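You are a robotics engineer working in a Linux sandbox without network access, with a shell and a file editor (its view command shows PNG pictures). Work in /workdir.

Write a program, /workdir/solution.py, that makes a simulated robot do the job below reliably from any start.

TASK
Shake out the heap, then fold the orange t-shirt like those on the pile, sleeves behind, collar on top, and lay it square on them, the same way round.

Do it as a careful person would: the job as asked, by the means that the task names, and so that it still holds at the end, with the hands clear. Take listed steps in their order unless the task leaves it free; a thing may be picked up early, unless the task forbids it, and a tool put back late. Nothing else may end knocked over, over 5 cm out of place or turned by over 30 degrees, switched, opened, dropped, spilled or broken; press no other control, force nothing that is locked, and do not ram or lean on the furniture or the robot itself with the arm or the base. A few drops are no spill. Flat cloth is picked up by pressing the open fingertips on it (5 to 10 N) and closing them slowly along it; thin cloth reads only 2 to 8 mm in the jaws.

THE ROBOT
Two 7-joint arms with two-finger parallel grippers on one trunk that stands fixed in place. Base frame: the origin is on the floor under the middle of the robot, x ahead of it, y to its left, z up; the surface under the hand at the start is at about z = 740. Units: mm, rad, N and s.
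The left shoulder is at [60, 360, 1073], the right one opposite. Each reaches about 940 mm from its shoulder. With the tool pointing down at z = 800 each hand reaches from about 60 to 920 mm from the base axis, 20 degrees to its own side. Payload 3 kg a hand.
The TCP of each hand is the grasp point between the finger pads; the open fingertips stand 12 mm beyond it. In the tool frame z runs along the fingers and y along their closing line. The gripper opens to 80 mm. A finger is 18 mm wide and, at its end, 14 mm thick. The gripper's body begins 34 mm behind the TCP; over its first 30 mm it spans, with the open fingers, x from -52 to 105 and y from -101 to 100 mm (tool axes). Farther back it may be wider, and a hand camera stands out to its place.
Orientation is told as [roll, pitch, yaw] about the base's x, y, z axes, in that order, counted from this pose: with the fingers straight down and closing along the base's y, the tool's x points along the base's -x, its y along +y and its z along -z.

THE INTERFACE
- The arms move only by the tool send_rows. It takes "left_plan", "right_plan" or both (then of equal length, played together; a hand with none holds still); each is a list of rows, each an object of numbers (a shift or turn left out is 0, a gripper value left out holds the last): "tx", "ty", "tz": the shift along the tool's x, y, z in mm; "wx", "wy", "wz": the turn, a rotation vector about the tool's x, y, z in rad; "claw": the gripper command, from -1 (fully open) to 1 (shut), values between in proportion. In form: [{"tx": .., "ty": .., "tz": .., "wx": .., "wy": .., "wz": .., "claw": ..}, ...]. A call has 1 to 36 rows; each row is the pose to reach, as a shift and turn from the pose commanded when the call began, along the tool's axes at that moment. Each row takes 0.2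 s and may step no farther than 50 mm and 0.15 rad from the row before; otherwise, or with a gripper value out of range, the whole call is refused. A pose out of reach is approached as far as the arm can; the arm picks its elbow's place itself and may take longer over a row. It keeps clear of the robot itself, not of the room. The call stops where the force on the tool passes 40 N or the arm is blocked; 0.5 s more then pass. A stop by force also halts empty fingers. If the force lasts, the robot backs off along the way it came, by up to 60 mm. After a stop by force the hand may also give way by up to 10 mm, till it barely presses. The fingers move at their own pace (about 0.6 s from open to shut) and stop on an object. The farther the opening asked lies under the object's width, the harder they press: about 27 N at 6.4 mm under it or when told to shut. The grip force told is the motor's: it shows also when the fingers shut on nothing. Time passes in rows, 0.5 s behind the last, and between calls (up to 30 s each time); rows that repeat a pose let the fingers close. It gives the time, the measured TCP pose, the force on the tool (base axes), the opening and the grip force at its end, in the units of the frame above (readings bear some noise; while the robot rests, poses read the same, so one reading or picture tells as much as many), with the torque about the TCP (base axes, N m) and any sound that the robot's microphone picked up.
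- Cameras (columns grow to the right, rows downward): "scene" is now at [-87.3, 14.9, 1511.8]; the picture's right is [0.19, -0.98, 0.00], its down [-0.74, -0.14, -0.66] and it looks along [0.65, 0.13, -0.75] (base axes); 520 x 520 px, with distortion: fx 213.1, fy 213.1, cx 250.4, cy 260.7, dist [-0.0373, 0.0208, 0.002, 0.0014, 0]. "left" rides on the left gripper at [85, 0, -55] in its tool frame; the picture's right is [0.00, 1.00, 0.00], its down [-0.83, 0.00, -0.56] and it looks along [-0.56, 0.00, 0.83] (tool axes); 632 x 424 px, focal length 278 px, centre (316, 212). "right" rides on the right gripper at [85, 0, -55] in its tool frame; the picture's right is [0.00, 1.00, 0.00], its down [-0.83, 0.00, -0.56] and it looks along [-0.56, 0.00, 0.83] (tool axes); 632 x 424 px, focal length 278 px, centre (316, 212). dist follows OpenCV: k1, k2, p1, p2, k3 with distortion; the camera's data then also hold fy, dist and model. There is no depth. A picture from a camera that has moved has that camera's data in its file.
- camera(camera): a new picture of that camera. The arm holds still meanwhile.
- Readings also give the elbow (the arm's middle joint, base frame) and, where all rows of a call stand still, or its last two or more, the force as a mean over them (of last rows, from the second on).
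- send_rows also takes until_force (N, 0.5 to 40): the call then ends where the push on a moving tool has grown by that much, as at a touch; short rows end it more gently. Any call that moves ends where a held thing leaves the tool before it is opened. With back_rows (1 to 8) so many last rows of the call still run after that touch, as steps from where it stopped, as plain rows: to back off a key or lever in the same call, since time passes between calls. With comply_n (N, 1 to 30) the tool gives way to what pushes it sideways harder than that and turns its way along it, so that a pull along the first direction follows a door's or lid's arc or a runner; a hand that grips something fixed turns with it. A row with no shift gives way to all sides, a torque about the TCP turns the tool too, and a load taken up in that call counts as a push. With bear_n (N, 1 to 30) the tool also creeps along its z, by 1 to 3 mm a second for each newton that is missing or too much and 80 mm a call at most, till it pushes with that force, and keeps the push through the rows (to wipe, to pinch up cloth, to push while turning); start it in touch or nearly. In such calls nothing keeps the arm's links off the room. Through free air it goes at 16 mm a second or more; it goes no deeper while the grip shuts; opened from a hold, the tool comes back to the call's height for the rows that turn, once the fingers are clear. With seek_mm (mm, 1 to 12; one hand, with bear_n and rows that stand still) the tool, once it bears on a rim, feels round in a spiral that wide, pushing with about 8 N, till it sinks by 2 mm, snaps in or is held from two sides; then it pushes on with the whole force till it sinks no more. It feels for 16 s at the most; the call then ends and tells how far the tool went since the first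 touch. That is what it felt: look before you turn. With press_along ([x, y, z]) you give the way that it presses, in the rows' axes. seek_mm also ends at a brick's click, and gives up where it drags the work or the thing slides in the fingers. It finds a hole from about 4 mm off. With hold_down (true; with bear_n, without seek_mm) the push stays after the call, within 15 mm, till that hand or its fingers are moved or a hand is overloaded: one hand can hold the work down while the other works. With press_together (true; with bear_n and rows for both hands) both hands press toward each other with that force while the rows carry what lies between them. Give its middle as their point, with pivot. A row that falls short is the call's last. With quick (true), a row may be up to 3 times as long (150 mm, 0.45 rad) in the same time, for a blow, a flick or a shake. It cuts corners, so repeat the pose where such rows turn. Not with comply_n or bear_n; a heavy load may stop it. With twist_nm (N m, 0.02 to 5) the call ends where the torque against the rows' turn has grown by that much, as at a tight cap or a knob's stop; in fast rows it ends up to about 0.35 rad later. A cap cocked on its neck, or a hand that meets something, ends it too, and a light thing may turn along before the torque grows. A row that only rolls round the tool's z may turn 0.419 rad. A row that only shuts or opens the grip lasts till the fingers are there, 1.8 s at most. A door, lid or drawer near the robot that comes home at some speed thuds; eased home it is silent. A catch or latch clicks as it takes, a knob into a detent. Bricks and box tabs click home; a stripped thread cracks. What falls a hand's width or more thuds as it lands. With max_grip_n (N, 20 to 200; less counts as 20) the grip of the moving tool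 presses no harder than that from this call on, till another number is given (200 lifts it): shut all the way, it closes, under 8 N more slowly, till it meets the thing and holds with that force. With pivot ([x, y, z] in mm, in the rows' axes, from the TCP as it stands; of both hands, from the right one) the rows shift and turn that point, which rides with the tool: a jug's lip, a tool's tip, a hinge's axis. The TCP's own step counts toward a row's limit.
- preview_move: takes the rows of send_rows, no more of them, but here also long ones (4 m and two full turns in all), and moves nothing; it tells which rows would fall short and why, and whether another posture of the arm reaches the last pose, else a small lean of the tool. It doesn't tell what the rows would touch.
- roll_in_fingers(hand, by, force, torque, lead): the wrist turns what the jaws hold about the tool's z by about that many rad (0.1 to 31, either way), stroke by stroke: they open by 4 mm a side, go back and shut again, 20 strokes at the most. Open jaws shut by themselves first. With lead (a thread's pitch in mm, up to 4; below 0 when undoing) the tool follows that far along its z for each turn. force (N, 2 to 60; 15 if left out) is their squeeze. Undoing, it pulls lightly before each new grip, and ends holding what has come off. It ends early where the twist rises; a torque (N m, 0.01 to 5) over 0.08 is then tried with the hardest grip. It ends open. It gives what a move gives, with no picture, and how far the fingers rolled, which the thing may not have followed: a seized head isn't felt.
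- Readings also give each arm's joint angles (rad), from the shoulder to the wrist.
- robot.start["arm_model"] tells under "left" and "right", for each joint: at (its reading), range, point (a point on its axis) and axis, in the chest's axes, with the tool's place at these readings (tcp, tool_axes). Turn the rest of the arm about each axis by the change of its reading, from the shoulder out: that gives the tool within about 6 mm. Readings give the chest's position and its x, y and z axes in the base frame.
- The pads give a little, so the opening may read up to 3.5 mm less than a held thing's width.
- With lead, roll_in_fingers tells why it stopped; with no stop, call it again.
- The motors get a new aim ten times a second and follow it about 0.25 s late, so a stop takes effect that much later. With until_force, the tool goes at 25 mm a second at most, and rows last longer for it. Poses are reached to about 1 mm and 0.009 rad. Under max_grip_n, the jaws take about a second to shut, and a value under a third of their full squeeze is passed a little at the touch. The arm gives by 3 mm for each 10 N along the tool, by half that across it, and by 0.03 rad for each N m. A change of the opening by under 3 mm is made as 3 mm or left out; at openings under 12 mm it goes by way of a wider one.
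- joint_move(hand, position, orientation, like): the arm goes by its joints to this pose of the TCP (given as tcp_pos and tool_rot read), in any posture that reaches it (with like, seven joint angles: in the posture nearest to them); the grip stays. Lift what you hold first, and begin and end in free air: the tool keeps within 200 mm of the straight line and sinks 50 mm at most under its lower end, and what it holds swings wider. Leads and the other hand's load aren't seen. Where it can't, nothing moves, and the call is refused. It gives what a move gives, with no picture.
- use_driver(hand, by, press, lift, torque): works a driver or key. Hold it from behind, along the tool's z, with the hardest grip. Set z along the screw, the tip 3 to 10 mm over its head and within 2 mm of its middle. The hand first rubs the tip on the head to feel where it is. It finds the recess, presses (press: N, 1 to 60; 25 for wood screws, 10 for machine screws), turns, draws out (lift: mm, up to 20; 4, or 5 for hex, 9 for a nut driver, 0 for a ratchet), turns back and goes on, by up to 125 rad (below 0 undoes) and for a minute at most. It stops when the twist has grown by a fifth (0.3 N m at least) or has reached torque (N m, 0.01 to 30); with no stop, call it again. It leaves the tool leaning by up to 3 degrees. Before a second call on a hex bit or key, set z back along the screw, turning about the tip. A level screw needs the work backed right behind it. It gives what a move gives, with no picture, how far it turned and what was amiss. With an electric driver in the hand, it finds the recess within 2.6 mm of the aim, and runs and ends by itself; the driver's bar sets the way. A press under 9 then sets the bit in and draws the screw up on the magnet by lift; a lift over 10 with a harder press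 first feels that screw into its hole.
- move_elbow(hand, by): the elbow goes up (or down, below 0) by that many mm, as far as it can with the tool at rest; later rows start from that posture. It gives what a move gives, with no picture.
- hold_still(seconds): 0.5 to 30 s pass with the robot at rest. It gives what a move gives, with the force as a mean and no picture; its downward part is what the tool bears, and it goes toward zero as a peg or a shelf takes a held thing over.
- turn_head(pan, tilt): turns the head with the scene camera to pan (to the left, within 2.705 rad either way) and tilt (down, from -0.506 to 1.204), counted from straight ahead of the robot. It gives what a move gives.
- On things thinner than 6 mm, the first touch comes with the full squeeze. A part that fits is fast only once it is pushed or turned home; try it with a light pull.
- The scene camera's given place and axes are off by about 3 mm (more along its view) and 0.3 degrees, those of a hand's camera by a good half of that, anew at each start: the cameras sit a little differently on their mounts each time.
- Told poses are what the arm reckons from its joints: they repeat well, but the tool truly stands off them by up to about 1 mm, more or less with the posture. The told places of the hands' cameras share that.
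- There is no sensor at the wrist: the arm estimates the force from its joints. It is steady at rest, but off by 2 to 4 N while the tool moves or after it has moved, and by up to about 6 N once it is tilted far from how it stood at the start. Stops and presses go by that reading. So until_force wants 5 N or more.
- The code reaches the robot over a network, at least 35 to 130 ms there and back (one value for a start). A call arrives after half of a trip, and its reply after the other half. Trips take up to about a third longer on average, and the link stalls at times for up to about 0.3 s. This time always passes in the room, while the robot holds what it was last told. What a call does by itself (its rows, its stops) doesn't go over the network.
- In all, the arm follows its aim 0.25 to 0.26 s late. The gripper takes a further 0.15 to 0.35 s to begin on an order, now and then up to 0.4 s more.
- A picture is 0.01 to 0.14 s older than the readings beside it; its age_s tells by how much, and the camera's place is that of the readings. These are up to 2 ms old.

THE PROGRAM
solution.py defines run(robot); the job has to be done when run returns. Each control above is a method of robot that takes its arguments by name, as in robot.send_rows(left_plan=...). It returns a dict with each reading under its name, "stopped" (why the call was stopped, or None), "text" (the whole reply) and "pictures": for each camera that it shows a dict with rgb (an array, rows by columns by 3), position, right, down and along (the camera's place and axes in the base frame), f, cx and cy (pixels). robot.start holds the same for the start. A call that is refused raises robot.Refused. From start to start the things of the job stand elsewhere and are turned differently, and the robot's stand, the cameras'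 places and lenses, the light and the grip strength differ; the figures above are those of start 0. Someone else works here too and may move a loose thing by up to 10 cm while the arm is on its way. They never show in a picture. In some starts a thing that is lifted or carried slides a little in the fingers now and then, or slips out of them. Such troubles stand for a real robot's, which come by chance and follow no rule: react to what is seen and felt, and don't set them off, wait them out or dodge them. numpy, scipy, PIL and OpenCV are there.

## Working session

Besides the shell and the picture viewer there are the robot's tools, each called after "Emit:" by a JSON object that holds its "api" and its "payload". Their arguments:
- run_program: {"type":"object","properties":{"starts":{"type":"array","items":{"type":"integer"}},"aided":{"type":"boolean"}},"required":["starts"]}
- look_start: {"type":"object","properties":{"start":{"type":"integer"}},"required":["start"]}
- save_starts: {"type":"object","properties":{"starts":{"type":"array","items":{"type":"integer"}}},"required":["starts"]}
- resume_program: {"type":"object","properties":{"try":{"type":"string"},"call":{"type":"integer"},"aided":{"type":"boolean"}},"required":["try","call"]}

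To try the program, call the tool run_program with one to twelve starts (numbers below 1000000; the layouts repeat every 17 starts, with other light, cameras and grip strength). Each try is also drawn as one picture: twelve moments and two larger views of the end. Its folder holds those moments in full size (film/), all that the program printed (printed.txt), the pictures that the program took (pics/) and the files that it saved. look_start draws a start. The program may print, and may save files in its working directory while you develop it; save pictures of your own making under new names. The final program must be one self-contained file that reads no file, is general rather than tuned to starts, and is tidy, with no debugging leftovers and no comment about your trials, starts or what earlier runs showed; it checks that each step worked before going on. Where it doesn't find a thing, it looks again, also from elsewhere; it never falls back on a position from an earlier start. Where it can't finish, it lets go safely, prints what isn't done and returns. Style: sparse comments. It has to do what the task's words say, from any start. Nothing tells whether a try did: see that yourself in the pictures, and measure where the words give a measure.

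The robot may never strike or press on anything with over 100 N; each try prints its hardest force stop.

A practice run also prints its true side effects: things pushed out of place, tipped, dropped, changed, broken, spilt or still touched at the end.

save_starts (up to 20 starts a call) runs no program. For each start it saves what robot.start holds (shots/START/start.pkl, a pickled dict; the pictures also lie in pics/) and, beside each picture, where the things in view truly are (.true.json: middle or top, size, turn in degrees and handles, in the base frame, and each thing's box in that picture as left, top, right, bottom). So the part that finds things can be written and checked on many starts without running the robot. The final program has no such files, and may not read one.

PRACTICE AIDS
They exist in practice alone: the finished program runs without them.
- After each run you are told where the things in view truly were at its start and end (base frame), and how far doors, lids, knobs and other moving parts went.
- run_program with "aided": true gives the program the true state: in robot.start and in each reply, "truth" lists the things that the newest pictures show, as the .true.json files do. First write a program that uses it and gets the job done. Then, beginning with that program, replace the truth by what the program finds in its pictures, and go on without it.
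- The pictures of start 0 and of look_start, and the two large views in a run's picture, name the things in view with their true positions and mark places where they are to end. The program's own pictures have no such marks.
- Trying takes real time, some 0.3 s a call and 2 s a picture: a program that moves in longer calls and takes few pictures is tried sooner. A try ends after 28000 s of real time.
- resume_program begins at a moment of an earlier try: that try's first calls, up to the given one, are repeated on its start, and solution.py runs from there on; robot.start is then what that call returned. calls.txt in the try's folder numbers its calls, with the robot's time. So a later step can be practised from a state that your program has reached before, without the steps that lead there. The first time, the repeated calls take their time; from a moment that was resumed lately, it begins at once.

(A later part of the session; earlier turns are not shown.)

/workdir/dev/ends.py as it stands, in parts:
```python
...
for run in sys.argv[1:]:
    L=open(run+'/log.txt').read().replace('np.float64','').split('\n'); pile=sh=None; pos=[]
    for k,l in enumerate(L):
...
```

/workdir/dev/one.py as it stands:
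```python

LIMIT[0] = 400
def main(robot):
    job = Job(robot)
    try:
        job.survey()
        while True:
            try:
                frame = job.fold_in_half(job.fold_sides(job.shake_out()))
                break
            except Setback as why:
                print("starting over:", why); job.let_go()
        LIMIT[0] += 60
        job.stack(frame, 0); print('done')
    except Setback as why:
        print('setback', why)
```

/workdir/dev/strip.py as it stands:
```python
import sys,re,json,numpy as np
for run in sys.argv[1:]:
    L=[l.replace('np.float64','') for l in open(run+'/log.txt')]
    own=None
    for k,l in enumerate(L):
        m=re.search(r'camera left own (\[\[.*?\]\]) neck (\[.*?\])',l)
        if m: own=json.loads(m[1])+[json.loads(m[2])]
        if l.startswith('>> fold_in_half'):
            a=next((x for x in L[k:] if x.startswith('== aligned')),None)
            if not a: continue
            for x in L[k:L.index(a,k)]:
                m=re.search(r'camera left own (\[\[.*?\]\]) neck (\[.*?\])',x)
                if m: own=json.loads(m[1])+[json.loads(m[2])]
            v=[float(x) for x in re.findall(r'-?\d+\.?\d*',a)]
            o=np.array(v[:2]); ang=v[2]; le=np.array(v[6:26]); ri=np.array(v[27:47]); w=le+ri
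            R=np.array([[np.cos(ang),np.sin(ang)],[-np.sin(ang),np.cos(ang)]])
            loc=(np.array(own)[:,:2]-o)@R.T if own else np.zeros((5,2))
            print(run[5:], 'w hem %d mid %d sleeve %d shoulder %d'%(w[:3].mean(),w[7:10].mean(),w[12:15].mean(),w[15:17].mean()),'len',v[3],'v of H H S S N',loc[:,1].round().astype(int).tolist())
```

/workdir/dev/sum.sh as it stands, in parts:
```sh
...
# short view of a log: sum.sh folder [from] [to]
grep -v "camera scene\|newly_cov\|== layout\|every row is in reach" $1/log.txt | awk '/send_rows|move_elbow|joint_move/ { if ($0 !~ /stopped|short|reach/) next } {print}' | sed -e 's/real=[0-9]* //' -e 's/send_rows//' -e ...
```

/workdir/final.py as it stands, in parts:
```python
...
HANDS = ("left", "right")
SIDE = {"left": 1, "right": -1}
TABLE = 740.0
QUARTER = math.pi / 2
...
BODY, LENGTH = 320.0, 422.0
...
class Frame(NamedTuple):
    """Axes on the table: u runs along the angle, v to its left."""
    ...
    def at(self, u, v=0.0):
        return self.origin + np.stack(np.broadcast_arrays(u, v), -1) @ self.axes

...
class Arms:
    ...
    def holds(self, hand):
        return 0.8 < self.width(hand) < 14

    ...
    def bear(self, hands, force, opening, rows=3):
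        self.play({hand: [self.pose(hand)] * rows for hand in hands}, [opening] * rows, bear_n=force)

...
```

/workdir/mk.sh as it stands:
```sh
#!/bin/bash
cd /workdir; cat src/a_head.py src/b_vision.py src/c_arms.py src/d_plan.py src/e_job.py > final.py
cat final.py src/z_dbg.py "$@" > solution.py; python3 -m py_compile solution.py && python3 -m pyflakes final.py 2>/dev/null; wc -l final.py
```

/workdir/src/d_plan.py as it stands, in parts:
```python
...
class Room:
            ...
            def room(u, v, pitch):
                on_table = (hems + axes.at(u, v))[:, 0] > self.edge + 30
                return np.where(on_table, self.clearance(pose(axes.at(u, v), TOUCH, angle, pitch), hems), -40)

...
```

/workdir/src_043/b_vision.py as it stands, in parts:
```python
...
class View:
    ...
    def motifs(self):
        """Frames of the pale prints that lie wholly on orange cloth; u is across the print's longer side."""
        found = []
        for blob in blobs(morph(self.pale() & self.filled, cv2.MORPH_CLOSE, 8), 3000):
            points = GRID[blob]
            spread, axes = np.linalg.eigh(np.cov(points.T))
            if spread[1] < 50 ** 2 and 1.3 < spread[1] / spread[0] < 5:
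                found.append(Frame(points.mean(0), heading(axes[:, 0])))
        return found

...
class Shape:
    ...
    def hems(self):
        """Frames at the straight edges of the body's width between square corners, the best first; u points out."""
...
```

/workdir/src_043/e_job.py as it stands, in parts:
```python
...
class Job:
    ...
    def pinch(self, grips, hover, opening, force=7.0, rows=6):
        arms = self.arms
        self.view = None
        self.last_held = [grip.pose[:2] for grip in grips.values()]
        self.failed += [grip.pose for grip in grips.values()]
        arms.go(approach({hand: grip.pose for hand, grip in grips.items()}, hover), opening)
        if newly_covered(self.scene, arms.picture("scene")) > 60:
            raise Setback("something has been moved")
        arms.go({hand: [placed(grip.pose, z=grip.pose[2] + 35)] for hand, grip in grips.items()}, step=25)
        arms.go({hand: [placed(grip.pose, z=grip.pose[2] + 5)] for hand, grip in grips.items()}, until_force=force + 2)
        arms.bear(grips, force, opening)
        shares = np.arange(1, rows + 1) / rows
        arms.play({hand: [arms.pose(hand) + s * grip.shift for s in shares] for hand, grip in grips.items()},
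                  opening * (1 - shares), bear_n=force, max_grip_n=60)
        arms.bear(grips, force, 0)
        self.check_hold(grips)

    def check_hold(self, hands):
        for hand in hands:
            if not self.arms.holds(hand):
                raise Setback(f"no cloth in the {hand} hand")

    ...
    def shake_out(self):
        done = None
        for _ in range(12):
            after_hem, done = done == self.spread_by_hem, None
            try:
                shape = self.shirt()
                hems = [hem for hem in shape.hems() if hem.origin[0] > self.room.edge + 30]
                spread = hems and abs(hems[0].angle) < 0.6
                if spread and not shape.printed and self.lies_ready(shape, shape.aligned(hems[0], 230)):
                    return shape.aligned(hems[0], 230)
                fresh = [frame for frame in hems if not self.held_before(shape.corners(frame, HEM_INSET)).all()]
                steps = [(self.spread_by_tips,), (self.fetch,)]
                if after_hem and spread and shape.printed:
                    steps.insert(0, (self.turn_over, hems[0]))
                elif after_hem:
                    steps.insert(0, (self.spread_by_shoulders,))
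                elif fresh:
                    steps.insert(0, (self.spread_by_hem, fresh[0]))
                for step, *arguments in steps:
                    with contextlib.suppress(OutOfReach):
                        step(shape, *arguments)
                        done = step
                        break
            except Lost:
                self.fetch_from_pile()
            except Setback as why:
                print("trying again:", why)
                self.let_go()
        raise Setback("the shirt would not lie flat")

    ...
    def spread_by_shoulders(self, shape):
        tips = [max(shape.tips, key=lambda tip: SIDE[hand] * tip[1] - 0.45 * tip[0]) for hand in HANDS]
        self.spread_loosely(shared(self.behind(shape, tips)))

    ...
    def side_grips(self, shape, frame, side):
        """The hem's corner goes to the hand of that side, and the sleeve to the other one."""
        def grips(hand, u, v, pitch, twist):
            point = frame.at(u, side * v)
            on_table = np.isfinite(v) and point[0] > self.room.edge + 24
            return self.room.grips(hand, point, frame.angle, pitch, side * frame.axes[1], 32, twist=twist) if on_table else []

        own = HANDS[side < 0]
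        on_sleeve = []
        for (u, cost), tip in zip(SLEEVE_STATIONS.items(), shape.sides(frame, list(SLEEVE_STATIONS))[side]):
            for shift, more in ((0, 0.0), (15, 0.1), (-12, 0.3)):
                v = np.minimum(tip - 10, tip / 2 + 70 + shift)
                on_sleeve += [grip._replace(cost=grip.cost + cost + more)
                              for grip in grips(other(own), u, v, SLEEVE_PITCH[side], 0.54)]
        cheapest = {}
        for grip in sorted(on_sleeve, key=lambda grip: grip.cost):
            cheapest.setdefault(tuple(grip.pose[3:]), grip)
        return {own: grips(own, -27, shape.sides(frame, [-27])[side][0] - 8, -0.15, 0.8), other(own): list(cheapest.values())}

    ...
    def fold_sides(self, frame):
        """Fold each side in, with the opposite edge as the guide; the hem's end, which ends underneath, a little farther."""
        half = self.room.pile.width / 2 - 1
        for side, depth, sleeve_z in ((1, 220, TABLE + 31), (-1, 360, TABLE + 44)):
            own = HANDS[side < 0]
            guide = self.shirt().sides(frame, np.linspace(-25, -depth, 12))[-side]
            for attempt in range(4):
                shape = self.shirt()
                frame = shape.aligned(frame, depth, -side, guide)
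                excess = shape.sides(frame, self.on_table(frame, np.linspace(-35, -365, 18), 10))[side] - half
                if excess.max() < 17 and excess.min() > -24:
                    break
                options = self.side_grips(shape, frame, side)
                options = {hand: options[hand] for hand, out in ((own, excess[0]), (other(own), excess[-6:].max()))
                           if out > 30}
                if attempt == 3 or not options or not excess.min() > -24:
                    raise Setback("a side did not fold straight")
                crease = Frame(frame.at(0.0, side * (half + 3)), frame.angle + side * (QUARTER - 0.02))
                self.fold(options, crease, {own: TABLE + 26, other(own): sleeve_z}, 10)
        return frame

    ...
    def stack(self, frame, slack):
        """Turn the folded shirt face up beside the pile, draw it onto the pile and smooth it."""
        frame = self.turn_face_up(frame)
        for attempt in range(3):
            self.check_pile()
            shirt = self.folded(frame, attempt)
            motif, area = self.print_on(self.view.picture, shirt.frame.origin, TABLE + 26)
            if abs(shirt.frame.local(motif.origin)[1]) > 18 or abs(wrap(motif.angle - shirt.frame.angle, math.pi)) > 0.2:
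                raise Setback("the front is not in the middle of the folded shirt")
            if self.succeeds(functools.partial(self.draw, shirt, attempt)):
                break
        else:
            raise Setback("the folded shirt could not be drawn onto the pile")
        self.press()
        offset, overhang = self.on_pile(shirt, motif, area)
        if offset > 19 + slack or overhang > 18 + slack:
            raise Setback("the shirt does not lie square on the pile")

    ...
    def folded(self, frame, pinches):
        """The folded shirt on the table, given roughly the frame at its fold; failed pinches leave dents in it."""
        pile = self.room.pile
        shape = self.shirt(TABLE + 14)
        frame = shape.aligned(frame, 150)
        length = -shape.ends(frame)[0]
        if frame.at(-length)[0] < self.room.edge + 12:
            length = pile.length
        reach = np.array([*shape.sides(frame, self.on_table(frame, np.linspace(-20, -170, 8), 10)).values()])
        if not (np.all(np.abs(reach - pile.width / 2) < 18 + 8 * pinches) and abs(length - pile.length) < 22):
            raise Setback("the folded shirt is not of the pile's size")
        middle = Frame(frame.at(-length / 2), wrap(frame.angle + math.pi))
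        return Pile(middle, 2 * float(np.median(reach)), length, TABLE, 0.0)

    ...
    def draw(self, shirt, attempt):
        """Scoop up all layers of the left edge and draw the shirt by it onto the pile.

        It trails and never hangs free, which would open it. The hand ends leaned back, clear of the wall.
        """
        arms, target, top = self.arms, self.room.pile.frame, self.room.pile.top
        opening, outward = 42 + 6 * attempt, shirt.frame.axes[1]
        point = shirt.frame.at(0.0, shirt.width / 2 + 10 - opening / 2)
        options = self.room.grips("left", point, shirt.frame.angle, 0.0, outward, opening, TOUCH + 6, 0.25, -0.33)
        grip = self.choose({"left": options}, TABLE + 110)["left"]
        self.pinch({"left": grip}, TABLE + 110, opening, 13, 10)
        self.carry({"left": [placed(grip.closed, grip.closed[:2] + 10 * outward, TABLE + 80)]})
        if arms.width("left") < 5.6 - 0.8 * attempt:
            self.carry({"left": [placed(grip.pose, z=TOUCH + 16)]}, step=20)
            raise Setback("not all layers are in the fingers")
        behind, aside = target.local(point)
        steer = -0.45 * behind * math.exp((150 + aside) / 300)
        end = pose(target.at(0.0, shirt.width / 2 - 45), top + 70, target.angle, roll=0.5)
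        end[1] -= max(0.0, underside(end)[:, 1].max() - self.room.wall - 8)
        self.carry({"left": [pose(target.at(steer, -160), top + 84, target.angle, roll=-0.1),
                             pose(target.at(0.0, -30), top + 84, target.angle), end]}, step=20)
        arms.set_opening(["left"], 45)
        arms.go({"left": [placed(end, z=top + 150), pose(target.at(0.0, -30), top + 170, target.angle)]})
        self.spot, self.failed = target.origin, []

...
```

```bash
cd /workdir; python3 - <<'E'
def sub(p,a,b):
    s=open(p).read(); assert s.count(a)==1,(a,s.count(a)); open(p,'w').write(s.replace(a,b))
e='src/e_job.py'
sub('src/b_vision.py','1.3 < spread[1] / spread[0] < 5:','1.3 < spread[1] / spread[0] < 8:')
sub(e,'''        self.failed += [grip.pose for grip in grips.values()]
''','''        earlier, self.failed = self.failed, self.failed + [grip.pose for grip in grips.values()]
''')
sub(e,'''        arms.bear(grips, force, 0)
        self.check_hold(grips)
''','''        arms.bear(grips, force, 0)
        self.failed = earlier + [grip.pose for hand, grip in grips.items() if not arms.holds(hand)]
        self.check_hold(grips)
''')
sub(e,'''                spread = hems and abs(hems[0].angle) < 0.6
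''','''                spread = after_hem and hems and abs(hems[0].angle) < 0.6
''')
sub(e,'if after_hem and spread and shape.printed:','if spread and shape.printed:')
sub(e,'''        tips = [max(shape.tips, key=lambda tip: SIDE[hand] * tip[1] - 0.45 * tip[0]) for hand in HANDS]
''','''        near = shape.tips[shape.tips[:, 0] < shape.centre[0]]
        tips = [max(near, key=lambda tip: SIDE[hand] * tip[1] - 0.45 * tip[0]) for hand in HANDS]
''')
sub(e,'for shift, more in ((0, 0.0), (15, 0.1), (-12, 0.3)):','for shift, more in ((10, 0.0), (20, 0.1), (0, 0.25), (-12, 0.6)):')
sub(e,'''        half = self.room.pile.width / 2 - 1
        for side, depth, sleeve_z in ((1, 220, TABLE + 31), (-1, 360, TABLE + 44)):
''','''        half = self.room.pile.width / 2 - 4
        hanging = np.clip(self.room.edge - frame.at(-LENGTH)[0], 0, 70)
        for side, depth, sleeve_z, taper in ((1, 220, TABLE + 31, 0.025), (-1, 360, TABLE + 44, 0.04)):
''')
sub(e,'''                crease = Frame(frame.at(0.0, side * (half + 3)), frame.angle + side * (QUARTER - 0.02))
''','''                crease = Frame(frame.at(-325, side * (half + 9 - 0.06 * hanging)), frame.angle + side * (QUARTER - taper))
''')
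sub(e,'if excess.max() < 17 and excess.min() > -24:','if excess.max() < 17 and excess.min() > -27:')
sub(e,'not excess.min() > -24:','not excess.min() > -27:')
sub(e,'shirt.width / 2 - 45)','shirt.width / 2 - 50)')
sub(e,'''np.all(np.abs(reach - pile.width / 2) < 18 + 8 * pinches)''','''np.all(np.abs(reach - pile.width / 2 + 2) < 20 + 8 * pinches)''')
sub(e,'overhang > 18 + slack','overhang > 16 + slack')
E
./mk.sh dev/one.py; cd dev; timeout 300 python3 o3.py 2>&1 | tail -5
```

```text
1267 final.py
12 033_start63 edge 342.0 wall 596 pile [612. 333.] -0.11 hem [794. -20.] 0.0 collar-edge 30 | landing [578.  15.] -0.11 [  -0. -320.] 0.2
13 033_start64 edge 344.0 wall 532 pile [557. 270.] 0.32 hem [756. -30.] 0.1 collar-edge -10 | landing [658. -34.] 0.15 [  -0. -320.] 0.2
14 033_start65 edge 392.0 wall 640 pile [665. 510.] 0.01 hem [784.  90.] 0.0 collar-edge -30 | landing [669. 160.] 0.01 [   0. -350.] 0.2
15 033_start66 edge 494.0 wall 592 pile [800. 331.] -0.3 hem [831.   5.] 0.0 collar-edge -85 | landing [707.  25.] -0.3 [   0. -320.] 0.2
16 033_start67 edge 348.0 wall 538 pile [650. 347.] -0.57 hem [800. -20.] 0.0 collar-edge 30 | landing [511.  55.] -0.3 [  40. -320.] 0.2
```

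Emit:
{"api": "run_program", "payload": {"starts": [221,222,223,225,226,227,229,230,232,233,235,236], "aided": true}}

```text
start 221: the program ran to its end; ended at 281 s after 165 calls; force stops 1, the hardest at 40 N; side effects: none; picture: runs/044_start221/film.png
truly, at the start (base frame, mm): orange t-shirt middle [534.0, 140.0, 772.0], its own corners (two of the hem, then the upper outer ends) [[456.0, 155.0, 741.0], [529.0, 145.0, 741.0], [558.0, 33.0, 741.0], [499.0, 228.0, 741.0]], the middle of its top edge [610.0, 98.0, 745.0], 21% lying open; folded orange t-shirt middle [547.0, 414.0, 771.0], turned -113.0 degrees; folded orange t-shirt middle [541.0, 411.0, 750.0], turned -116.0 degrees; honey jar middle [411.0, -295.0, 777.0], turned 0.0 degrees
truly, at the end (base frame, mm): orange t-shirt middle [542.0, 422.0, 794.0], its own corners (two of the hem, then the upper outer ends) [[637.0, 443.0, 785.0], [593.0, 339.0, 786.0], [548.0, 355.0, 801.0], [574.0, 450.0, 799.0]], the middle of its top edge [650.0, 378.0, 783.0], 28% lying open; folded orange t-shirt middle [547.0, 414.0, 771.0], turned -113.0 degrees; jam jar middle [411.0, -371.0, 777.0], turned 0.0 degrees; honey jar middle [411.0, -295.0, 777.0], turned 0.0 degrees; folded orange t-shirt middle [541.0, 411.0, 750.0], turned -116.0 degrees; pillar candle middle [411.0, -447.0, 781.0], turned 0.0 degrees; tea tin middle [411.0, -523.0, 780.0], turned 0.0 degrees; gift crate middle [610.0, -485.0, 763.0], turned -90.0 degrees; cinnamon tin middle [411.0, -599.0, 782.0], turned 0.0 degrees
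done

start 222: the program ran to its end; ended at 349 s after 202 calls; force stops 3, the hardest at 40 N; side effects: none; picture: runs/044_start222/film.png
truly, at the start (base frame, mm): orange t-shirt middle [482.0, 195.0, 772.0], its own corners (two of the hem, then the upper outer ends) [[403.0, 201.0, 741.0], [476.0, 199.0, 741.0], [518.0, 90.0, 741.0], [439.0, 279.0, 741.0]], the middle of its top edge [562.0, 161.0, 745.0], 21% lying open; folded orange t-shirt middle [546.0, 477.0, 771.0], turned -108.0 degrees; folded orange t-shirt middle [541.0, 471.0, 750.0], turned -111.0 degrees; honey jar middle [311.0, -245.0, 777.0], turned 0.0 degrees; jam jar middle [311.0, -321.0, 777.0], turned 0.0 degrees
truly, at the end (base frame, mm): orange t-shirt middle [518.0, 420.0, 780.0], its own corners (two of the hem, then the upper outer ends) [[568.0, 307.0, 758.0], [491.0, 281.0, 760.0], [478.0, 306.0, 755.0], [549.0, 450.0, 797.0]], the middle of its top edge [647.0, 462.0, 784.0], 35% lying open; folded orange t-shirt middle [547.0, 477.0, 771.0], turned -108.0 degrees; folded orange t-shirt middle [541.0, 471.0, 750.0], turned -111.0 degrees; jam jar middle [311.0, -321.0, 777.0], turned 0.0 degrees; pillar candle middle [311.0, -397.0, 781.0], turned 0.0 degrees; honey jar middle [311.0, -245.0, 777.0], turned 0.0 degrees; gift crate middle [510.0, -435.0, 763.0], turned -90.0 degrees; tea tin middle [311.0, -473.0, 780.0], turned 0.0 degrees; cinnamon tin middle [311.0, -549.0, 782.0], turned 0.0 degrees
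trying again: not all layers are in the fingers
trying again: not all layers are in the fingers
setback the shirt is crumpled

start 223: the program ran to its end; ended at 282 s after 170 calls; force stops 0; side effects: none; picture: runs/044_start223/film.png
truly, at the start (base frame, mm): orange t-shirt middle [673.0, 89.0, 772.0], its own corners (two of the hem, then the upper outer ends) [[595.0, 75.0, 741.0], [666.0, 91.0, 741.0], [733.0, -4.0, 741.0], [610.0, 159.0, 741.0]], the middle of its top edge [759.0, 76.0, 745.0], 20% lying open; folded orange t-shirt middle [716.0, 283.0, 771.0], turned -90.0 degrees; folded orange t-shirt middle [715.0, 273.0, 750.0], turned -93.0 degrees; honey jar middle [511.0, -345.0, 777.0], turned 0.0 degrees; jam jar middle [511.0, -421.0, 777.0], turned 0.0 degrees
truly, at the end (base frame, mm): orange t-shirt middle [699.0, 281.0, 794.0], its own corners (two of the hem, then the upper outer ends) [[768.0, 339.0, 784.0], [772.0, 219.0, 789.0], [757.0, 220.0, 800.0], [753.0, 320.0, 794.0]], the middle of its top edge [810.0, 293.0, 783.0], 29% lying open; folded orange t-shirt middle [716.0, 284.0, 771.0], turned -90.0 degrees; honey jar middle [511.0, -345.0, 777.0], turned 0.0 degrees; folded orange t-shirt middle [715.0, 273.0, 750.0], turned -93.0 degrees; jam jar middle [511.0, -421.0, 777.0], turned 0.0 degrees; pillar candle middle [511.0, -497.0, 781.0], turned 0.0 degrees; tea tin middle [511.0, -573.0, 780.0], turned 0.0 degrees; cinnamon tin middle [511.0, -649.0, 782.0], turned 0.0 degrees
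setback the shirt does not lie square on the pile

start 225: the program ran to its end; ended at 401 s after 314 calls; force stops 0; side effects: tee on the floor; picture: runs/044_start225/film.png
truly, at the start (base frame, mm): orange t-shirt middle [702.0, 153.0, 772.0], its own corners (two of the hem, then the upper outer ends) [[624.0, 138.0, 741.0], [695.0, 155.0, 741.0], [764.0, 61.0, 741.0], [637.0, 222.0, 741.0]], the middle of its top edge [788.0, 141.0, 745.0], 21% lying open; honey jar middle [561.0, -295.0, 777.0], turned 0.0 degrees; jam jar middle [561.0, -371.0, 777.0], turned 0.0 degrees
truly, at the end (base frame, mm): orange t-shirt middle [438.0, 32.0, 13.0], its own corners (two of the hem, then the upper outer ends) [[367.0, 263.0, 3.0], [383.0, 32.0, 2.0], [407.0, -178.0, 8.0], [608.0, 114.0, 3.0]], the middle of its top edge [453.0, 55.0, 2.0], 49% lying open; jam jar middle [561.0, -371.0, 777.0], turned 0.0 degrees; honey jar middle [561.0, -295.0, 777.0], turned 0.0 degrees; pillar candle middle [561.0, -447.0, 781.0], turned 0.0 degrees; tea tin middle [561.0, -523.0, 780.0], turned 0.0 degrees; cinnamon tin middle [561.0, -599.0, 782.0], turned 0.0 degrees; folded orange t-shirt middle [784.0, 360.0, 771.0], turned -77.0 degrees; folded orange t-shirt middle [786.0, 358.0, 750.0], turned -80.0 degrees
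trying again: the shirt is out of reach
trying again: the shirt is out of reach
trying again: the shirt is out of reach
trying again: the shirt is out of reach
trying again: the shirt is out of reach
trying again: the shirt is out of reach
trying again: the shirt is out of reach
trying again: the shirt is out of reach
trying again: the shirt is out of reach
trying again: the shirt is out of reach
trying again: the shirt is out of reach
starting over: the shirt would not lie flat
trying again: the shirt is out of reach
trying again: the shirt is out of reach
trying again: the shirt is out of reach
trying again: the shirt is out of reach
trying again: the shirt is out of reach
trying again: the shirt is out of reach
trying again: the shirt is out of reach
trying again: the shirt is out of reach
trying again: the shirt is out of reach
trying again: the shirt is out of reach
trying again: the shirt is out of reach
trying again: the shirt is out of reach
starting over: the shirt would not lie flat
trying again: the shirt is out of reach
trying again: the shirt is out of reach
trying again: the shirt is out of reach
trying again: the shirt is out of reach
trying again: the shirt is out of reach
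trying again: the shirt is out of reach
trying again: the shirt is out of reach
dev: time is up

start 226: the program ran to its end; ended at 294 s after 163 calls; force stops 0; side effects: none; picture: runs/044_start226/film.png
truly, at the start (base frame, mm): orange t-shirt middle [598.0, 320.0, 772.0], its own corners (two of the hem, then the upper outer ends) [[519.0, 329.0, 741.0], [591.0, 324.0, 741.0], [629.0, 214.0, 741.0], [556.0, 405.0, 741.0]], the middle of its top edge [676.0, 283.0, 745.0], 20% lying open; folded orange t-shirt middle [581.0, 595.0, 771.0], turned -71.0 degrees; folded orange t-shirt middle [583.0, 590.0, 750.0], turned -73.0 degrees; honey jar middle [461.0, -95.0, 777.0], turned 0.0 degrees; jam jar middle [461.0, -171.0, 777.0], turned 0.0 degrees; pillar candle middle [461.0, -247.0, 781.0], turned 0.0 degrees
truly, at the end (base frame, mm): orange t-shirt middle [575.0, 596.0, 794.0], its own corners (two of the hem, then the upper outer ends) [[629.0, 677.0, 786.0], [690.0, 566.0, 786.0], [616.0, 575.0, 795.0], [586.0, 661.0, 801.0]], the middle of its top edge [685.0, 621.0, 783.0], 28% lying open; folded orange t-shirt middle [581.0, 595.0, 771.0], turned -71.0 degrees; tea tin middle [461.0, -323.0, 780.0], turned 0.0 degrees; cinnamon tin middle [461.0, -399.0, 782.0], turned 0.0 degrees; folded orange t-shirt middle [583.0, 590.0, 750.0], turned -73.0 degrees; pillar candle middle [461.0, -247.0, 781.0], turned 0.0 degrees; jam jar middle [461.0, -171.0, 777.0], turned 0.0 degrees; gift crate middle [660.0, -285.0, 763.0], turned -90.0 degrees; honey jar middle [461.0, -95.0, 777.0], turned 0.0 degrees
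done

start 227: the program ran to its end; ended at 294 s after 166 calls; force stops 0; side effects: none; picture: runs/044_start227/film.png
truly, at the start (base frame, mm): orange t-shirt middle [690.0, 148.0, 772.0], its own corners (two of the hem, then the upper outer ends) [[611.0, 147.0, 741.0], [684.0, 152.0, 741.0], [735.0, 47.0, 741.0], [639.0, 227.0, 741.0]], the middle of its top edge [773.0, 122.0, 745.0], 20% lying open; honey jar middle [561.0, -295.0, 777.0], turned 0.0 degrees; folded orange t-shirt middle [665.0, 428.0, 771.0], turned -91.0 degrees; jam jar middle [561.0, -371.0, 777.0], turned 0.0 degrees; folded orange t-shirt middle [664.0, 418.0, 750.0], turned -94.0 degrees; pillar candle middle [561.0, -447.0, 781.0], turned 0.0 degrees
truly, at the end (base frame, mm): orange t-shirt middle [652.0, 434.0, 793.0], its own corners (two of the hem, then the upper outer ends) [[729.0, 480.0, 787.0], [731.0, 416.0, 789.0], [713.0, 387.0, 792.0], [681.0, 435.0, 793.0]], the middle of its top edge [772.0, 423.0, 783.0], 30% lying open; folded orange t-shirt middle [665.0, 428.0, 771.0], turned -91.0 degrees; folded orange t-shirt middle [664.0, 418.0, 750.0], turned -94.0 degrees; jam jar middle [561.0, -371.0, 777.0], turned 0.0 degrees; honey jar middle [561.0, -295.0, 777.0], turned 0.0 degrees; pillar candle middle [561.0, -447.0, 781.0], turned 0.0 degrees; tea tin middle [561.0, -523.0, 780.0], turned 0.0 degrees; cinnamon tin middle [561.0, -599.0, 782.0], turned 0.0 degrees
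done

start 229: the program ran to its end; ended at 321 s after 181 calls; force stops 0; side effects: none; picture: runs/044_start229/film.png
truly, at the start (base frame, mm): orange t-shirt middle [618.0, 128.0, 772.0], its own corners (two of the hem, then the upper outer ends) [[547.0, 92.0, 741.0], [610.0, 128.0, 741.0], [703.0, 57.0, 741.0], [537.0, 176.0, 741.0]], the middle of its top edge [704.0, 140.0, 745.0], 20% lying open; honey jar middle [511.0, -295.0, 777.0], turned 0.0 degrees; jam jar middle [511.0, -371.0, 777.0], turned 0.0 degrees; pillar candle middle [511.0, -447.0, 781.0], turned 0.0 degrees; gift crate middle [710.0, -485.0, 763.0], turned -90.0 degrees; tea tin middle [511.0, -523.0, 780.0], turned 0.0 degrees; folded orange t-shirt middle [733.0, 329.0, 771.0], turned -76.0 degrees
truly, at the end (base frame, mm): orange t-shirt middle [722.0, 323.0, 794.0], its own corners (two of the hem, then the upper outer ends) [[777.0, 410.0, 786.0], [794.0, 260.0, 788.0], [778.0, 236.0, 793.0], [742.0, 365.0, 795.0]], the middle of its top edge [841.0, 343.0, 783.0], 31% lying open; folded orange t-shirt middle [733.0, 330.0, 771.0], turned -76.0 degrees; jam jar middle [511.0, -371.0, 777.0], turned 0.0 degrees; honey jar middle [511.0, -295.0, 777.0], turned 0.0 degrees; folded orange t-shirt middle [735.0, 327.0, 750.0], turned -78.0 degrees; pillar candle middle [511.0, -447.0, 781.0], turned 0.0 degrees; tea tin middle [511.0, -523.0, 780.0], turned 0.0 degrees; cinnamon tin middle [511.0, -599.0, 782.0], turned 0.0 degrees; gift crate middle [710.0, -485.0, 763.0], turned -90.0 degrees
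trying again: no cloth in the left hand
setback the shirt does not lie square on the pile

start 230: the program ran to its end; ended at 250 s after 139 calls; force stops 0; side effects: none; picture: runs/044_start230/film.png
truly, at the start (base frame, mm): orange t-shirt middle [750.0, 128.0, 772.0], its own corners (two of the hem, then the upper outer ends) [[676.0, 157.0, 741.0], [745.0, 134.0, 741.0], [753.0, 18.0, 741.0], [732.0, 221.0, 741.0]], the middle of its top edge [816.0, 72.0, 745.0], 20% lying open; honey jar middle [561.0, -295.0, 777.0], turned 0.0 degrees; folded orange t-shirt middle [807.0, 462.0, 771.0], turned -85.0 degrees; jam jar middle [561.0, -371.0, 777.0], turned 0.0 degrees; folded orange t-shirt middle [809.0, 456.0, 750.0], turned -88.0 degrees; pillar candle middle [561.0, -447.0, 781.0], turned 0.0 degrees
truly, at the end (base frame, mm): orange t-shirt middle [723.0, -8.0, 755.0], its own corners (two of the hem, then the upper outer ends) [[807.0, 80.0, 760.0], [826.0, -21.0, 752.0], [753.0, -49.0, 753.0], [748.0, 20.0, 750.0]], the middle of its top edge [824.0, 2.0, 751.0], 24% lying open; jam jar middle [561.0, -371.0, 777.0], turned 0.0 degrees; honey jar middle [561.0, -295.0, 777.0], turned 0.0 degrees; pillar candle middle [561.0, -447.0, 781.0], turned 0.0 degrees; tea tin middle [561.0, -523.0, 780.0], turned 0.0 degrees; cinnamon tin middle [561.0, -599.0, 782.0], turned 0.0 degrees
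setback the folded shirt is not of the pile's size

start 232: the program ran to its end; ended at 280 s after 165 calls; force stops 0; side effects: none; picture: runs/044_start232/film.png
truly, at the start (base frame, mm): orange t-shirt middle [564.0, 153.0, 772.0], its own corners (two of the hem, then the upper outer ends) [[485.0, 159.0, 741.0], [558.0, 157.0, 741.0], [600.0, 48.0, 741.0], [521.0, 237.0, 741.0]], the middle of its top edge [644.0, 119.0, 745.0], 21% lying open; folded orange t-shirt middle [614.0, 395.0, 771.0], turned -79.0 degrees; folded orange t-shirt middle [616.0, 393.0, 750.0], turned -82.0 degrees; honey jar middle [411.0, -295.0, 777.0], turned 0.0 degrees; jam jar middle [411.0, -371.0, 777.0], turned 0.0 degrees
truly, at the end (base frame, mm): orange t-shirt middle [604.0, 399.0, 794.0], its own corners (two of the hem, then the upper outer ends) [[676.0, 496.0, 786.0], [692.0, 374.0, 786.0], [635.0, 375.0, 796.0], [652.0, 425.0, 796.0]], the middle of its top edge [714.0, 410.0, 783.0], 28% lying open; folded orange t-shirt middle [614.0, 395.0, 771.0], turned -79.0 degrees; jam jar middle [411.0, -371.0, 777.0], turned 0.0 degrees; honey jar middle [411.0, -295.0, 777.0], turned 0.0 degrees; folded orange t-shirt middle [616.0, 393.0, 750.0], turned -82.0 degrees; pillar candle middle [411.0, -447.0, 781.0], turned 0.0 degrees; tea tin middle [411.0, -523.0, 780.0], turned 0.0 degrees; gift crate middle [610.0, -485.0, 763.0], turned -90.0 degrees; cinnamon tin middle [411.0, -599.0, 782.0], turned 0.0 degrees
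done

start 233: the program ran to its end; ended at 282 s after 168 calls; force stops 0; side effects: none; picture: runs/044_start233/film.png
truly, at the start (base frame, mm): orange t-shirt middle [626.0, 102.0, 772.0], its own corners (two of the hem, then the upper outer ends) [[549.0, 119.0, 741.0], [621.0, 107.0, 741.0], [647.0, -6.0, 741.0], [594.0, 191.0, 741.0]], the middle of its top edge [701.0, 58.0, 745.0], 20% lying open; folded orange t-shirt middle [615.0, 331.0, 771.0], turned -96.0 degrees; folded orange t-shirt middle [612.0, 317.0, 750.0], turned -99.0 degrees; honey jar middle [411.0, -295.0, 777.0], turned 0.0 degrees; jam jar middle [411.0, -371.0, 777.0], turned 0.0 degrees; gift crate middle [610.0, -485.0, 763.0], turned -90.0 degrees; leaflet middle [934.0, -435.0, 873.0], turned -90.0 degrees; pillar candle middle [411.0, -447.0, 781.0], turned 0.0 degrees
truly, at the end (base frame, mm): orange t-shirt middle [608.0, 335.0, 794.0], its own corners (two of the hem, then the upper outer ends) [[690.0, 380.0, 786.0], [680.0, 287.0, 786.0], [647.0, 279.0, 801.0], [647.0, 385.0, 797.0]], the middle of its top edge [723.0, 309.0, 783.0], 28% lying open; folded orange t-shirt middle [615.0, 331.0, 771.0], turned -96.0 degrees; jam jar middle [411.0, -371.0, 777.0], turned 0.0 degrees; honey jar middle [411.0, -295.0, 777.0], turned 0.0 degrees; folded orange t-shirt middle [612.0, 317.0, 750.0], turned -99.0 degrees; pillar candle middle [411.0, -447.0, 781.0], turned 0.0 degrees; tea tin middle [411.0, -523.0, 780.0], turned 0.0 degrees; gift crate middle [610.0, -485.0, 763.0], turned -90.0 degrees; cinnamon tin middle [411.0, -599.0, 782.0], turned 0.0 degrees
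done

start 235: the program ran to its end; ended at 313 s after 182 calls; force stops 1, the hardest at 40 N; side effects: none; picture: runs/044_start235/film.png
truly, at the start (base frame, mm): orange t-shirt middle [635.0, 208.0, 772.0], its own corners (two of the hem, then the upper outer ends) [[558.0, 226.0, 741.0], [630.0, 213.0, 741.0], [656.0, 100.0, 741.0], [604.0, 297.0, 741.0]], the middle of its top edge [710.0, 163.0, 745.0], 21% lying open; folded orange t-shirt middle [669.0, 507.0, 771.0], turned -90.0 degrees; honey jar middle [461.0, -245.0, 777.0], turned 0.0 degrees; folded orange t-shirt middle [668.0, 498.0, 750.0], turned -92.0 degrees; jam jar middle [461.0, -321.0, 777.0], turned 0.0 degrees; pillar candle middle [461.0, -397.0, 781.0], turned 0.0 degrees
truly, at the end (base frame, mm): orange t-shirt middle [665.0, 518.0, 793.0], its own corners (two of the hem, then the upper outer ends) [[750.0, 577.0, 786.0], [730.0, 462.0, 788.0], [716.0, 446.0, 795.0], [698.0, 530.0, 797.0]], the middle of its top edge [780.0, 528.0, 783.0], 29% lying open; folded orange t-shirt middle [669.0, 507.0, 771.0], turned -90.0 degrees; jam jar middle [461.0, -321.0, 777.0], turned 0.0 degrees; pillar candle middle [461.0, -397.0, 781.0], turned 0.0 degrees; folded orange t-shirt middle [668.0, 498.0, 750.0], turned -92.0 degrees; honey jar middle [461.0, -245.0, 777.0], turned 0.0 degrees; tea tin middle [461.0, -473.0, 780.0], turned 0.0 degrees; cinnamon tin middle [461.0, -549.0, 782.0], turned 0.0 degrees; gift crate middle [660.0, -435.0, 763.0], turned -90.0 degrees
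trying again: not all layers are in the fingers
done

start 236: the program ran to its end; ended at 279 s after 166 calls; force stops 1, the hardest at 40 N; side effects: none; picture: runs/044_start236/film.png
truly, at the start (base frame, mm): orange t-shirt middle [709.0, 128.0, 772.0], its own corners (two of the hem, then the upper outer ends) [[632.0, 108.0, 741.0], [702.0, 130.0, 741.0], [776.0, 40.0, 741.0], [641.0, 193.0, 741.0]], the middle of its top edge [796.0, 121.0, 745.0], 20% lying open; honey jar middle [561.0, -295.0, 777.0], turned 0.0 degrees; jam jar middle [561.0, -371.0, 777.0], turned 0.0 degrees; pillar candle middle [561.0, -447.0, 781.0], turned 0.0 degrees; tea tin middle [561.0, -523.0, 780.0], turned 0.0 degrees; gift crate middle [760.0, -485.0, 763.0], turned -90.0 degrees
truly, at the end (base frame, mm): orange t-shirt middle [793.0, 329.0, 793.0], its own corners (two of the hem, then the upper outer ends) [[886.0, 362.0, 786.0], [867.0, 267.0, 786.0], [823.0, 245.0, 800.0], [822.0, 337.0, 792.0]], the middle of its top edge [900.0, 295.0, 783.0], 29% lying open; folded orange t-shirt middle [804.0, 327.0, 771.0], turned -107.0 degrees; folded orange t-shirt middle [799.0, 320.0, 750.0], turned -109.0 degrees; jam jar middle [561.0, -371.0, 777.0], turned 0.0 degrees; honey jar middle [561.0, -295.0, 777.0], turned 0.0 degrees; pillar candle middle [561.0, -447.0, 781.0], turned 0.0 degrees; tea tin middle [561.0, -523.0, 780.0], turned 0.0 degrees; cinnamon tin middle [561.0, -599.0, 782.0], turned 0.0 degrees
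done
```

```bash
cd /workdir; python3 dev/pk.py v/out.png 6 runs/044_start*; python3 dev/strip.py runs/044_start*; python3 dev/ends.py runs/044_start*; for r in runs/044_start*; do echo "$r $(grep '== on_pile' $r/log.txt | cut -c1-50)"; done; head -70 runs/044_start225/log.txt | sed 's/np.float64//g; s/real=[0-9]*//' | cut -c1-200 | tail -52
```

```text
044_start221 w hem 167 mid 171 sleeve 173 shoulder 176 len -416.0 v of H H S S N [36, -29, -47, 36, -2]
044_start222 w hem 162 mid 170 sleeve 170 shoulder 177 len -412.0 v of H H S S N [43, -37, -49, 37, 1]
044_start223 w hem 158 mid 168 sleeve 166 shoulder 167 len -396.0 v of H H S S N [14, -14, -19, 20, 1]
044_start226 w hem 167 mid 178 sleeve 179 shoulder 183 len -371.0 v of H H S S N [23, -34, -23, 65, -17]
044_start227 w hem 161 mid 169 sleeve 164 shoulder 179 len -369.0 v of H H S S N [24, -9, -59, 10, 2]
044_start229 w hem 169 mid 182 sleeve 183 shoulder 190 len -406.0 v of H H S S N [36, -18, -74, 28, 1]
044_start230 w hem 158 mid 168 sleeve 166 shoulder 172 len -358.0 v of H H S S N [45, -21, -36, 29, 1]
044_start232 w hem 164 mid 168 sleeve 170 shoulder 173 len -419.0 v of H H S S N [26, -36, -19, 14, -2]
044_start233 w hem 154 mid 162 sleeve 164 shoulder 168 len -415.0 v of H H S S N [34, -20, -53, 36, -6]
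044_start235 w hem 166 mid 166 sleeve 167 shoulder 171 len -420.0 v of H H S S N [24, -20, -50, -1, -7]
044_start236 w hem 164 mid 176 sleeve 178 shoulder 185 len -366.0 v of H H S S N [38, -17, -65, 18, -7]
044_start221 lay 0 shirt in pile [  75. -321.] ang 0.09 w 174.0 grip [ 1. 71.] 7.2 6.7 end [ 2. 38.] 856 centre [-7, 2] neck [110, 2] [8.0, 7.0]
044_start223 lay 2 shirt in pile [ -14. -325.] ang -0.08 w 171.0 grip [ 2. 49.] 7.5 7.0 end [-3. 35.] 854 centre [-15, -1] neck [96, 9] [10.0, 17.0]
044_start226 lay 5 shirt in pile [ -80. -538.] ang -0.25 w 179.0 grip [ 0. 55.] 7.8 6.7 end [ 4. 40.] 850 centre [-5, -1] neck [107, -17] [2.0, 9.0]
044_start227 lay 6 shirt in pile [ -13. -321.] ang 0.01 w 175.0 grip [ 1. 53.] 6.6 6.2 end [ 1. 38.] 855 centre [-13, 3] neck [107, -8] [8.0, 15.0]
044_start229 lay 8 shirt in pile [ -80. -355.] ang -0.09 w 183.0 grip [ 1. 57.] 8.4 7.2 end [ 1. 40.] 853 centre [-12, -5] neck [108, -17] [4.0, 27.0]
044_start232 lay 11 shirt in pile [ -19. -322.] ang -0.14 w 171.0 grip [ 1. 51.] 7.0 6.7 end [ 1. 35.] 858 centre [-6, 3] neck [104, -9] [7.0, 12.0]
044_start233 lay 12 shirt in pile [  -5. -322.] ang -0.05 w 165.0 grip [ 1. 48.] 8.2 7.6 end [-1. 33.] 852 centre [-8, 2] neck [109, -12] [2.0, 5.0]
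044_start235 lay 14 shirt in pile [ -10. -351.] ang -0.06 w 178.0 grip [ 0. 48.] 7.0 6.3 end [-1. 40.] 857 centre [-4, 7] neck [112, 14] [12.0, 15.0]
044_start236 lay 15 shirt in pile [ -18. -326.] ang -0.08 w 182.0 grip [ 3. 74.] 7.4 6.7 end [ 0. 40.] 853 centre [-7, -2] neck [106, -3] [6.0, 13.0]
runs/044_start221 == on_pile ('offset, overhang', [8, 7], 'pile', [[
runs/044_start222 
runs/044_start223 == on_pile ('offset, overhang', [10, 17], 'pile', 
runs/044_start225 
runs/044_start226 == on_pile ('offset, overhang', [2, 9], 'pile', [[
runs/044_start227 == on_pile ('offset, overhang', [8, 15], 'pile', [
runs/044_start229 == on_pile ('offset, overhang', [4, 27], 'pile', [
runs/044_start230 
runs/044_start232 == on_pile ('offset, overhang', [7, 12], 'pile', [
runs/044_start233 == on_pile ('offset, overhang', [2, 5], 'pile', [[
runs/044_start235 == on_pile ('offset, overhang', [12, 15], 'pile', 
runs/044_start236 == on_pile ('offset, overhang', [6, 13], 'pile', [
14 camera left own [[624, 138, 741], [695, 155, 741], [764, 61, 741], [637, 222, 741]] neck [788, 141, 745] open 0.21 top 851.0
15 camera scene own [[624, 138, 741], [695, 155, 741], [764, 61, 741], [637, 222, 741]] neck [788, 141, 745] open 0.21 top 851.0
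== hems (0, [])
>> spread_by_tips
== layout (([867, 0], 0.0), 'edge', 254.0, 'wall', 934.0)
   preview {'l': [-0.86, 0.0], 'r': [2.81, 0.3]} every row is in reach
== choose {'left': ([631, 216], [-0.86, 0.0], 22), 'right': ([761, 65], [2.81, 0.3], 87)}
16 send_rows  t=21.9  l:[631, 216, 889] y-0.86 p0.01 w45.0 g0 Fz-1 Ey349 q0.3 r:[761, 66, 889] y2.82 p0.30 w45.0 g0 Fz-2 Ey-194 q0.1 
17 camera scene own [[624, 138, 741], [695, 155, 741], [764, 61, 741], [637, 222, 741]] neck [788, 141, 745] open 0.21 top 851.0
== newly_covered 0
18 send_rows  t=23.4  l:[632, 216, 791] y-0.86 p-0.01 w45.0 g0 Fz1 Ey346 q0.3 r:[760, 65, 791] y2.82 p0.30 w45.0 g0 Fz-1 Ey-188 q0.1 
19 send_rows {'until_force': 9.0} t=25.3  l:[631, 217, 760] y-0.86 p-0.01 w45.0 g0 Fz1 Ey343 q0.2 r:[761, 65, 760] y2.81 p0.30 w45.0 g0 Fz-1 Ey-186 q0.1 
20 send_rows {'bear_n': 7.0} t=26.6  l:[632, 216, 756] y-0.86 p-0.01 w45.0 g0 Fz4 Ey343 q0.2 r:[764, 65, 757] y2.81 p0.30 w44.8 g0 Fz6 Ey-186 q0.1 
21 send_rows {'bear_n': 7.0, 'max_grip_n': 60} t=36.8  l:[631, 216, 756] y-0.87 p-0.01 w8.2 g5 Fz7 Ey343 q0.2 r:[765, 65, 757] y2.81 p0.30 w4.0 g26 Fz7 Ey-185 q0.1 
22 send_rows {'bear_n': 7.0} t=38.1  l:[631, 216, 756] y-0.87 p-0.01 w8.2 g5 Fz7 Ey343 q0.2 r:[765, 65, 757] y2.81 p0.30 w4.0 g27 Fz7 Ey-185 q0.1 
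23 move_elbow {'hand': 'left', 'by': 200} t=39.0  l:[631, 216, 756] y-0.87 p-0.01 w8.2 g5 Fz7 Ey343 q0.2 r:[765, 65, 757] y2.81 p0.30 w4.0 g26 Fz7 Ey-185 q0.1 
24 send_rows  t=41.0  l:[602, 200, 886] y-1.09 p0.01 w4.9 g28 Fz-1 Ey347 q0.4 r:[690, 24, 884] y2.42 p0.10 w3.8 g26 Fz-2 Ey-225 q0.1 
25 send_rows  t=44.8  l:[451, 100, 1255] y-1.57 p-0.00 w4.8 g29 Fz-0 Ey316 q0.5 r:[452, -98, 1256] y1.87 p0.00 w3.6 g26 Fz-2 Ey-349 q0.2 
26 send_rows {'until_force': 5} t=53.4  l:[449, 204, 1256] y-1.57 p-0.00 w4.8 g28 Fz-0 Ey326 q0.4 r:[449, -204, 1255] y1.87 p0.00 w3.6 g26 Fz-3 Ey-375 q0.0 
27 send_rows {'quick': True} t=56.0  l:[450, 204, 1254] y-1.57 p0.01 w4.8 g28 Fz-1 Ey323 q0.4 r:[450, -205, 1255] y1.87 p-0.01 w3.6 g26 Fz-1 Ey-376 q0.0 
== layout (([867, 0], 0.0), 'edge', 254.0, 'wall', 934.0)
28 send_rows  t=61.1  l:[379, 189, 796] y-1.57 p0.00 w4.9 g28 Fz-2 Ey323 q0.3 r:[382, -192, 795] y1.87 p0.01 w3.6 g27 Fz-1 Ey-298 q0.0 
29 send_rows  t=62.5  l:[379, 189, 796] y-1.57 p0.00 w39.9 g0 Fz-1 Ey322 q0.3 r:[382, -191, 795] y1.87 p-0.00 w39.7 g0 Fz-0 Ey-299 q0.0 
30 send_rows  t=63.8  l:[379, 190, 858] y-1.57 p-0.00 w39.9 g0 Fz-0 Ey319 q0.5 r:[382, -191, 857] y1.87 p-0.00 w39.7 g0 Fz-3 Ey-330 q0.1 
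31 send_rows  t=65.3  l:[379, 190, 941] y-1.57 p-0.00 w80.0 g0 Fz-1 Ey321 q0.5 r:[382, -191, 941] y1.87 p0.01 w79.6 g0 Fz0 Ey-372 q0.0 
32 send_rows  t=69.1  l:[480, 300, 1060] y0.00 p0.00 w80.0 g0 Fz-0 Ey293 q0.6 r:[440, -340, 1079] y-0.00 p-0.00 w79.6 g0 Fz-1 Ey-350 q0.1 
33 joint_move {'hand': 'left'} t=70.9  l:[481, 299, 1060] y0.00 p-0.00 w80.0 g0 Fz-0 Ey364 q0.0 r:[440, -340, 1079] y0.00 p-0.00 w79.6 g0 Fz-1 Ey-350 q0.1 
34 send_rows  t=73.3  l:[548, 0, 1179] y0.00 p0.35 w80.0 g0 Fz-1 Ey271 q0.3 r:[440, -340, 1080] y0.00 p0.00 w79.6 g0 Fz-1 Ey-350 q0.1 
35 camera left own [[367, 263, 3], [383, 32, 2], [407, -178, 8], [608, 114, 3]] neck [453, 55, 2] open 0.49 top 59.0
36 camera scene own [[367, 263, 3], [383, 32, 2], [407, -178, 8], [608, 114, 3]] neck [453, 55, 2] open 0.49 top 59.0
== hems (0, [])
>> spread_by_tips
>> fetch
37 send_rows  t=76.0  l:[480, 301, 1061] y-0.01 p0.01 w80.0 g0 Fz-0 Ey363 q0.0 r:[440, -340, 1080] y0.00 p-0.00 w79.6 g0 Fz-2 Ey-350 q0.1 
PRINT trying again: the shirt is out of reach
>> let_go
38 send_rows  t=77.4  l:[480, 301, 1061] y-0.01 p0.01 w44.8 g0 Fz-1 Ey362 q0.0 r:[440, -340, 1080] y0.00 p-0.00 w44.6 g0 Fz-2 Ey-350 q0.1 
39 send_rows  t=78.3  l:[480, 301, 1061] y-0.01 p0.01 w44.8 g0 Fz-1 Ey362 q0.0 r:[440, -340, 1080] y0.00 p-0.00 w44.6 g0 Fz-2 Ey-350 q0.1 
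40 send_rows  t=79.1  l:[480, 301, 1061] y-0.01 p0.01 w44.8 g0 Fz-1 Ey362 q0.0 r:[440, -340, 1080] y0.00 p-0.00 w44.6 g0 Fz-2 Ey-350 q0.1 
41 send_rows  t=80.4  l:[480, 301, 1061] y-0.01 p0.01 w80.0 g0 Fz-1 Ey362 q0.0 r:[440, -340, 1080] y0.00 p-0.00 w79.6 g0 Fz-2 Ey-350 q0.1 
42 send_rows  t=81.2  l:[480, 300, 1060] y0.00 p-0.00 w80.0 g0 Fz-0 Ey362 q0.0 r:[440, -339, 1080] y0.00 p-0.00 w79.6 g0 Fz-2 Ey-350 q0.1 
43 send_rows  t=83.6  l:[486, 12, 1177] y0.01 p0.35 w80.0 g0 Fz-1 Ey294 q0.3 r:[441, -340, 1080] y0.00 p0.00 w79.6 g0 Fz-1 Ey-350 q0.1 
44 camera left own [[367, 263, 3], [383, 32, 2], [407, -178, 8], [608, 114, 3]] neck [453, 55, 2] open 0.49 top 59.0
45 camera scene own [[367, 263, 3], [383, 32, 2], [407, -178, 8], [608, 114, 3]] neck [453, 55, 2] open 0.49 top 59.0
== hems (0, [])
>> spread_by_tips
>> fetch
46 send_rows  t=86.3  l:[481, 299, 1059] y-0.01 p-0.01 w80.0 g0 Fz-0 Ey361 q0.0 r:[440, -341, 1080] y0.00 p0.00 w79.6 g0 Fz-2 Ey-350 q0.1 
PRINT trying again: the shirt is out of reach
>> let_go
47 send_rows  t=87.9  l:[481, 299, 1059] y-0.01 p-0.01 w44.8 g0 Fz-0 Ey361 q0.0 r:[440, -341, 1080] y0.00 p0.00 w44.6 g0 Fz-2 Ey-350 q0.1 
48 send_rows  t=88.8  l:[481, 299, 1059] y-0.01 p-0.01 w44.8 g0 Fz-0 Ey361 q0.0 r:[440, -340, 1080] y0.00 p0.00 w44.6 g0 Fz-2 Ey-350 q0.1 
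```

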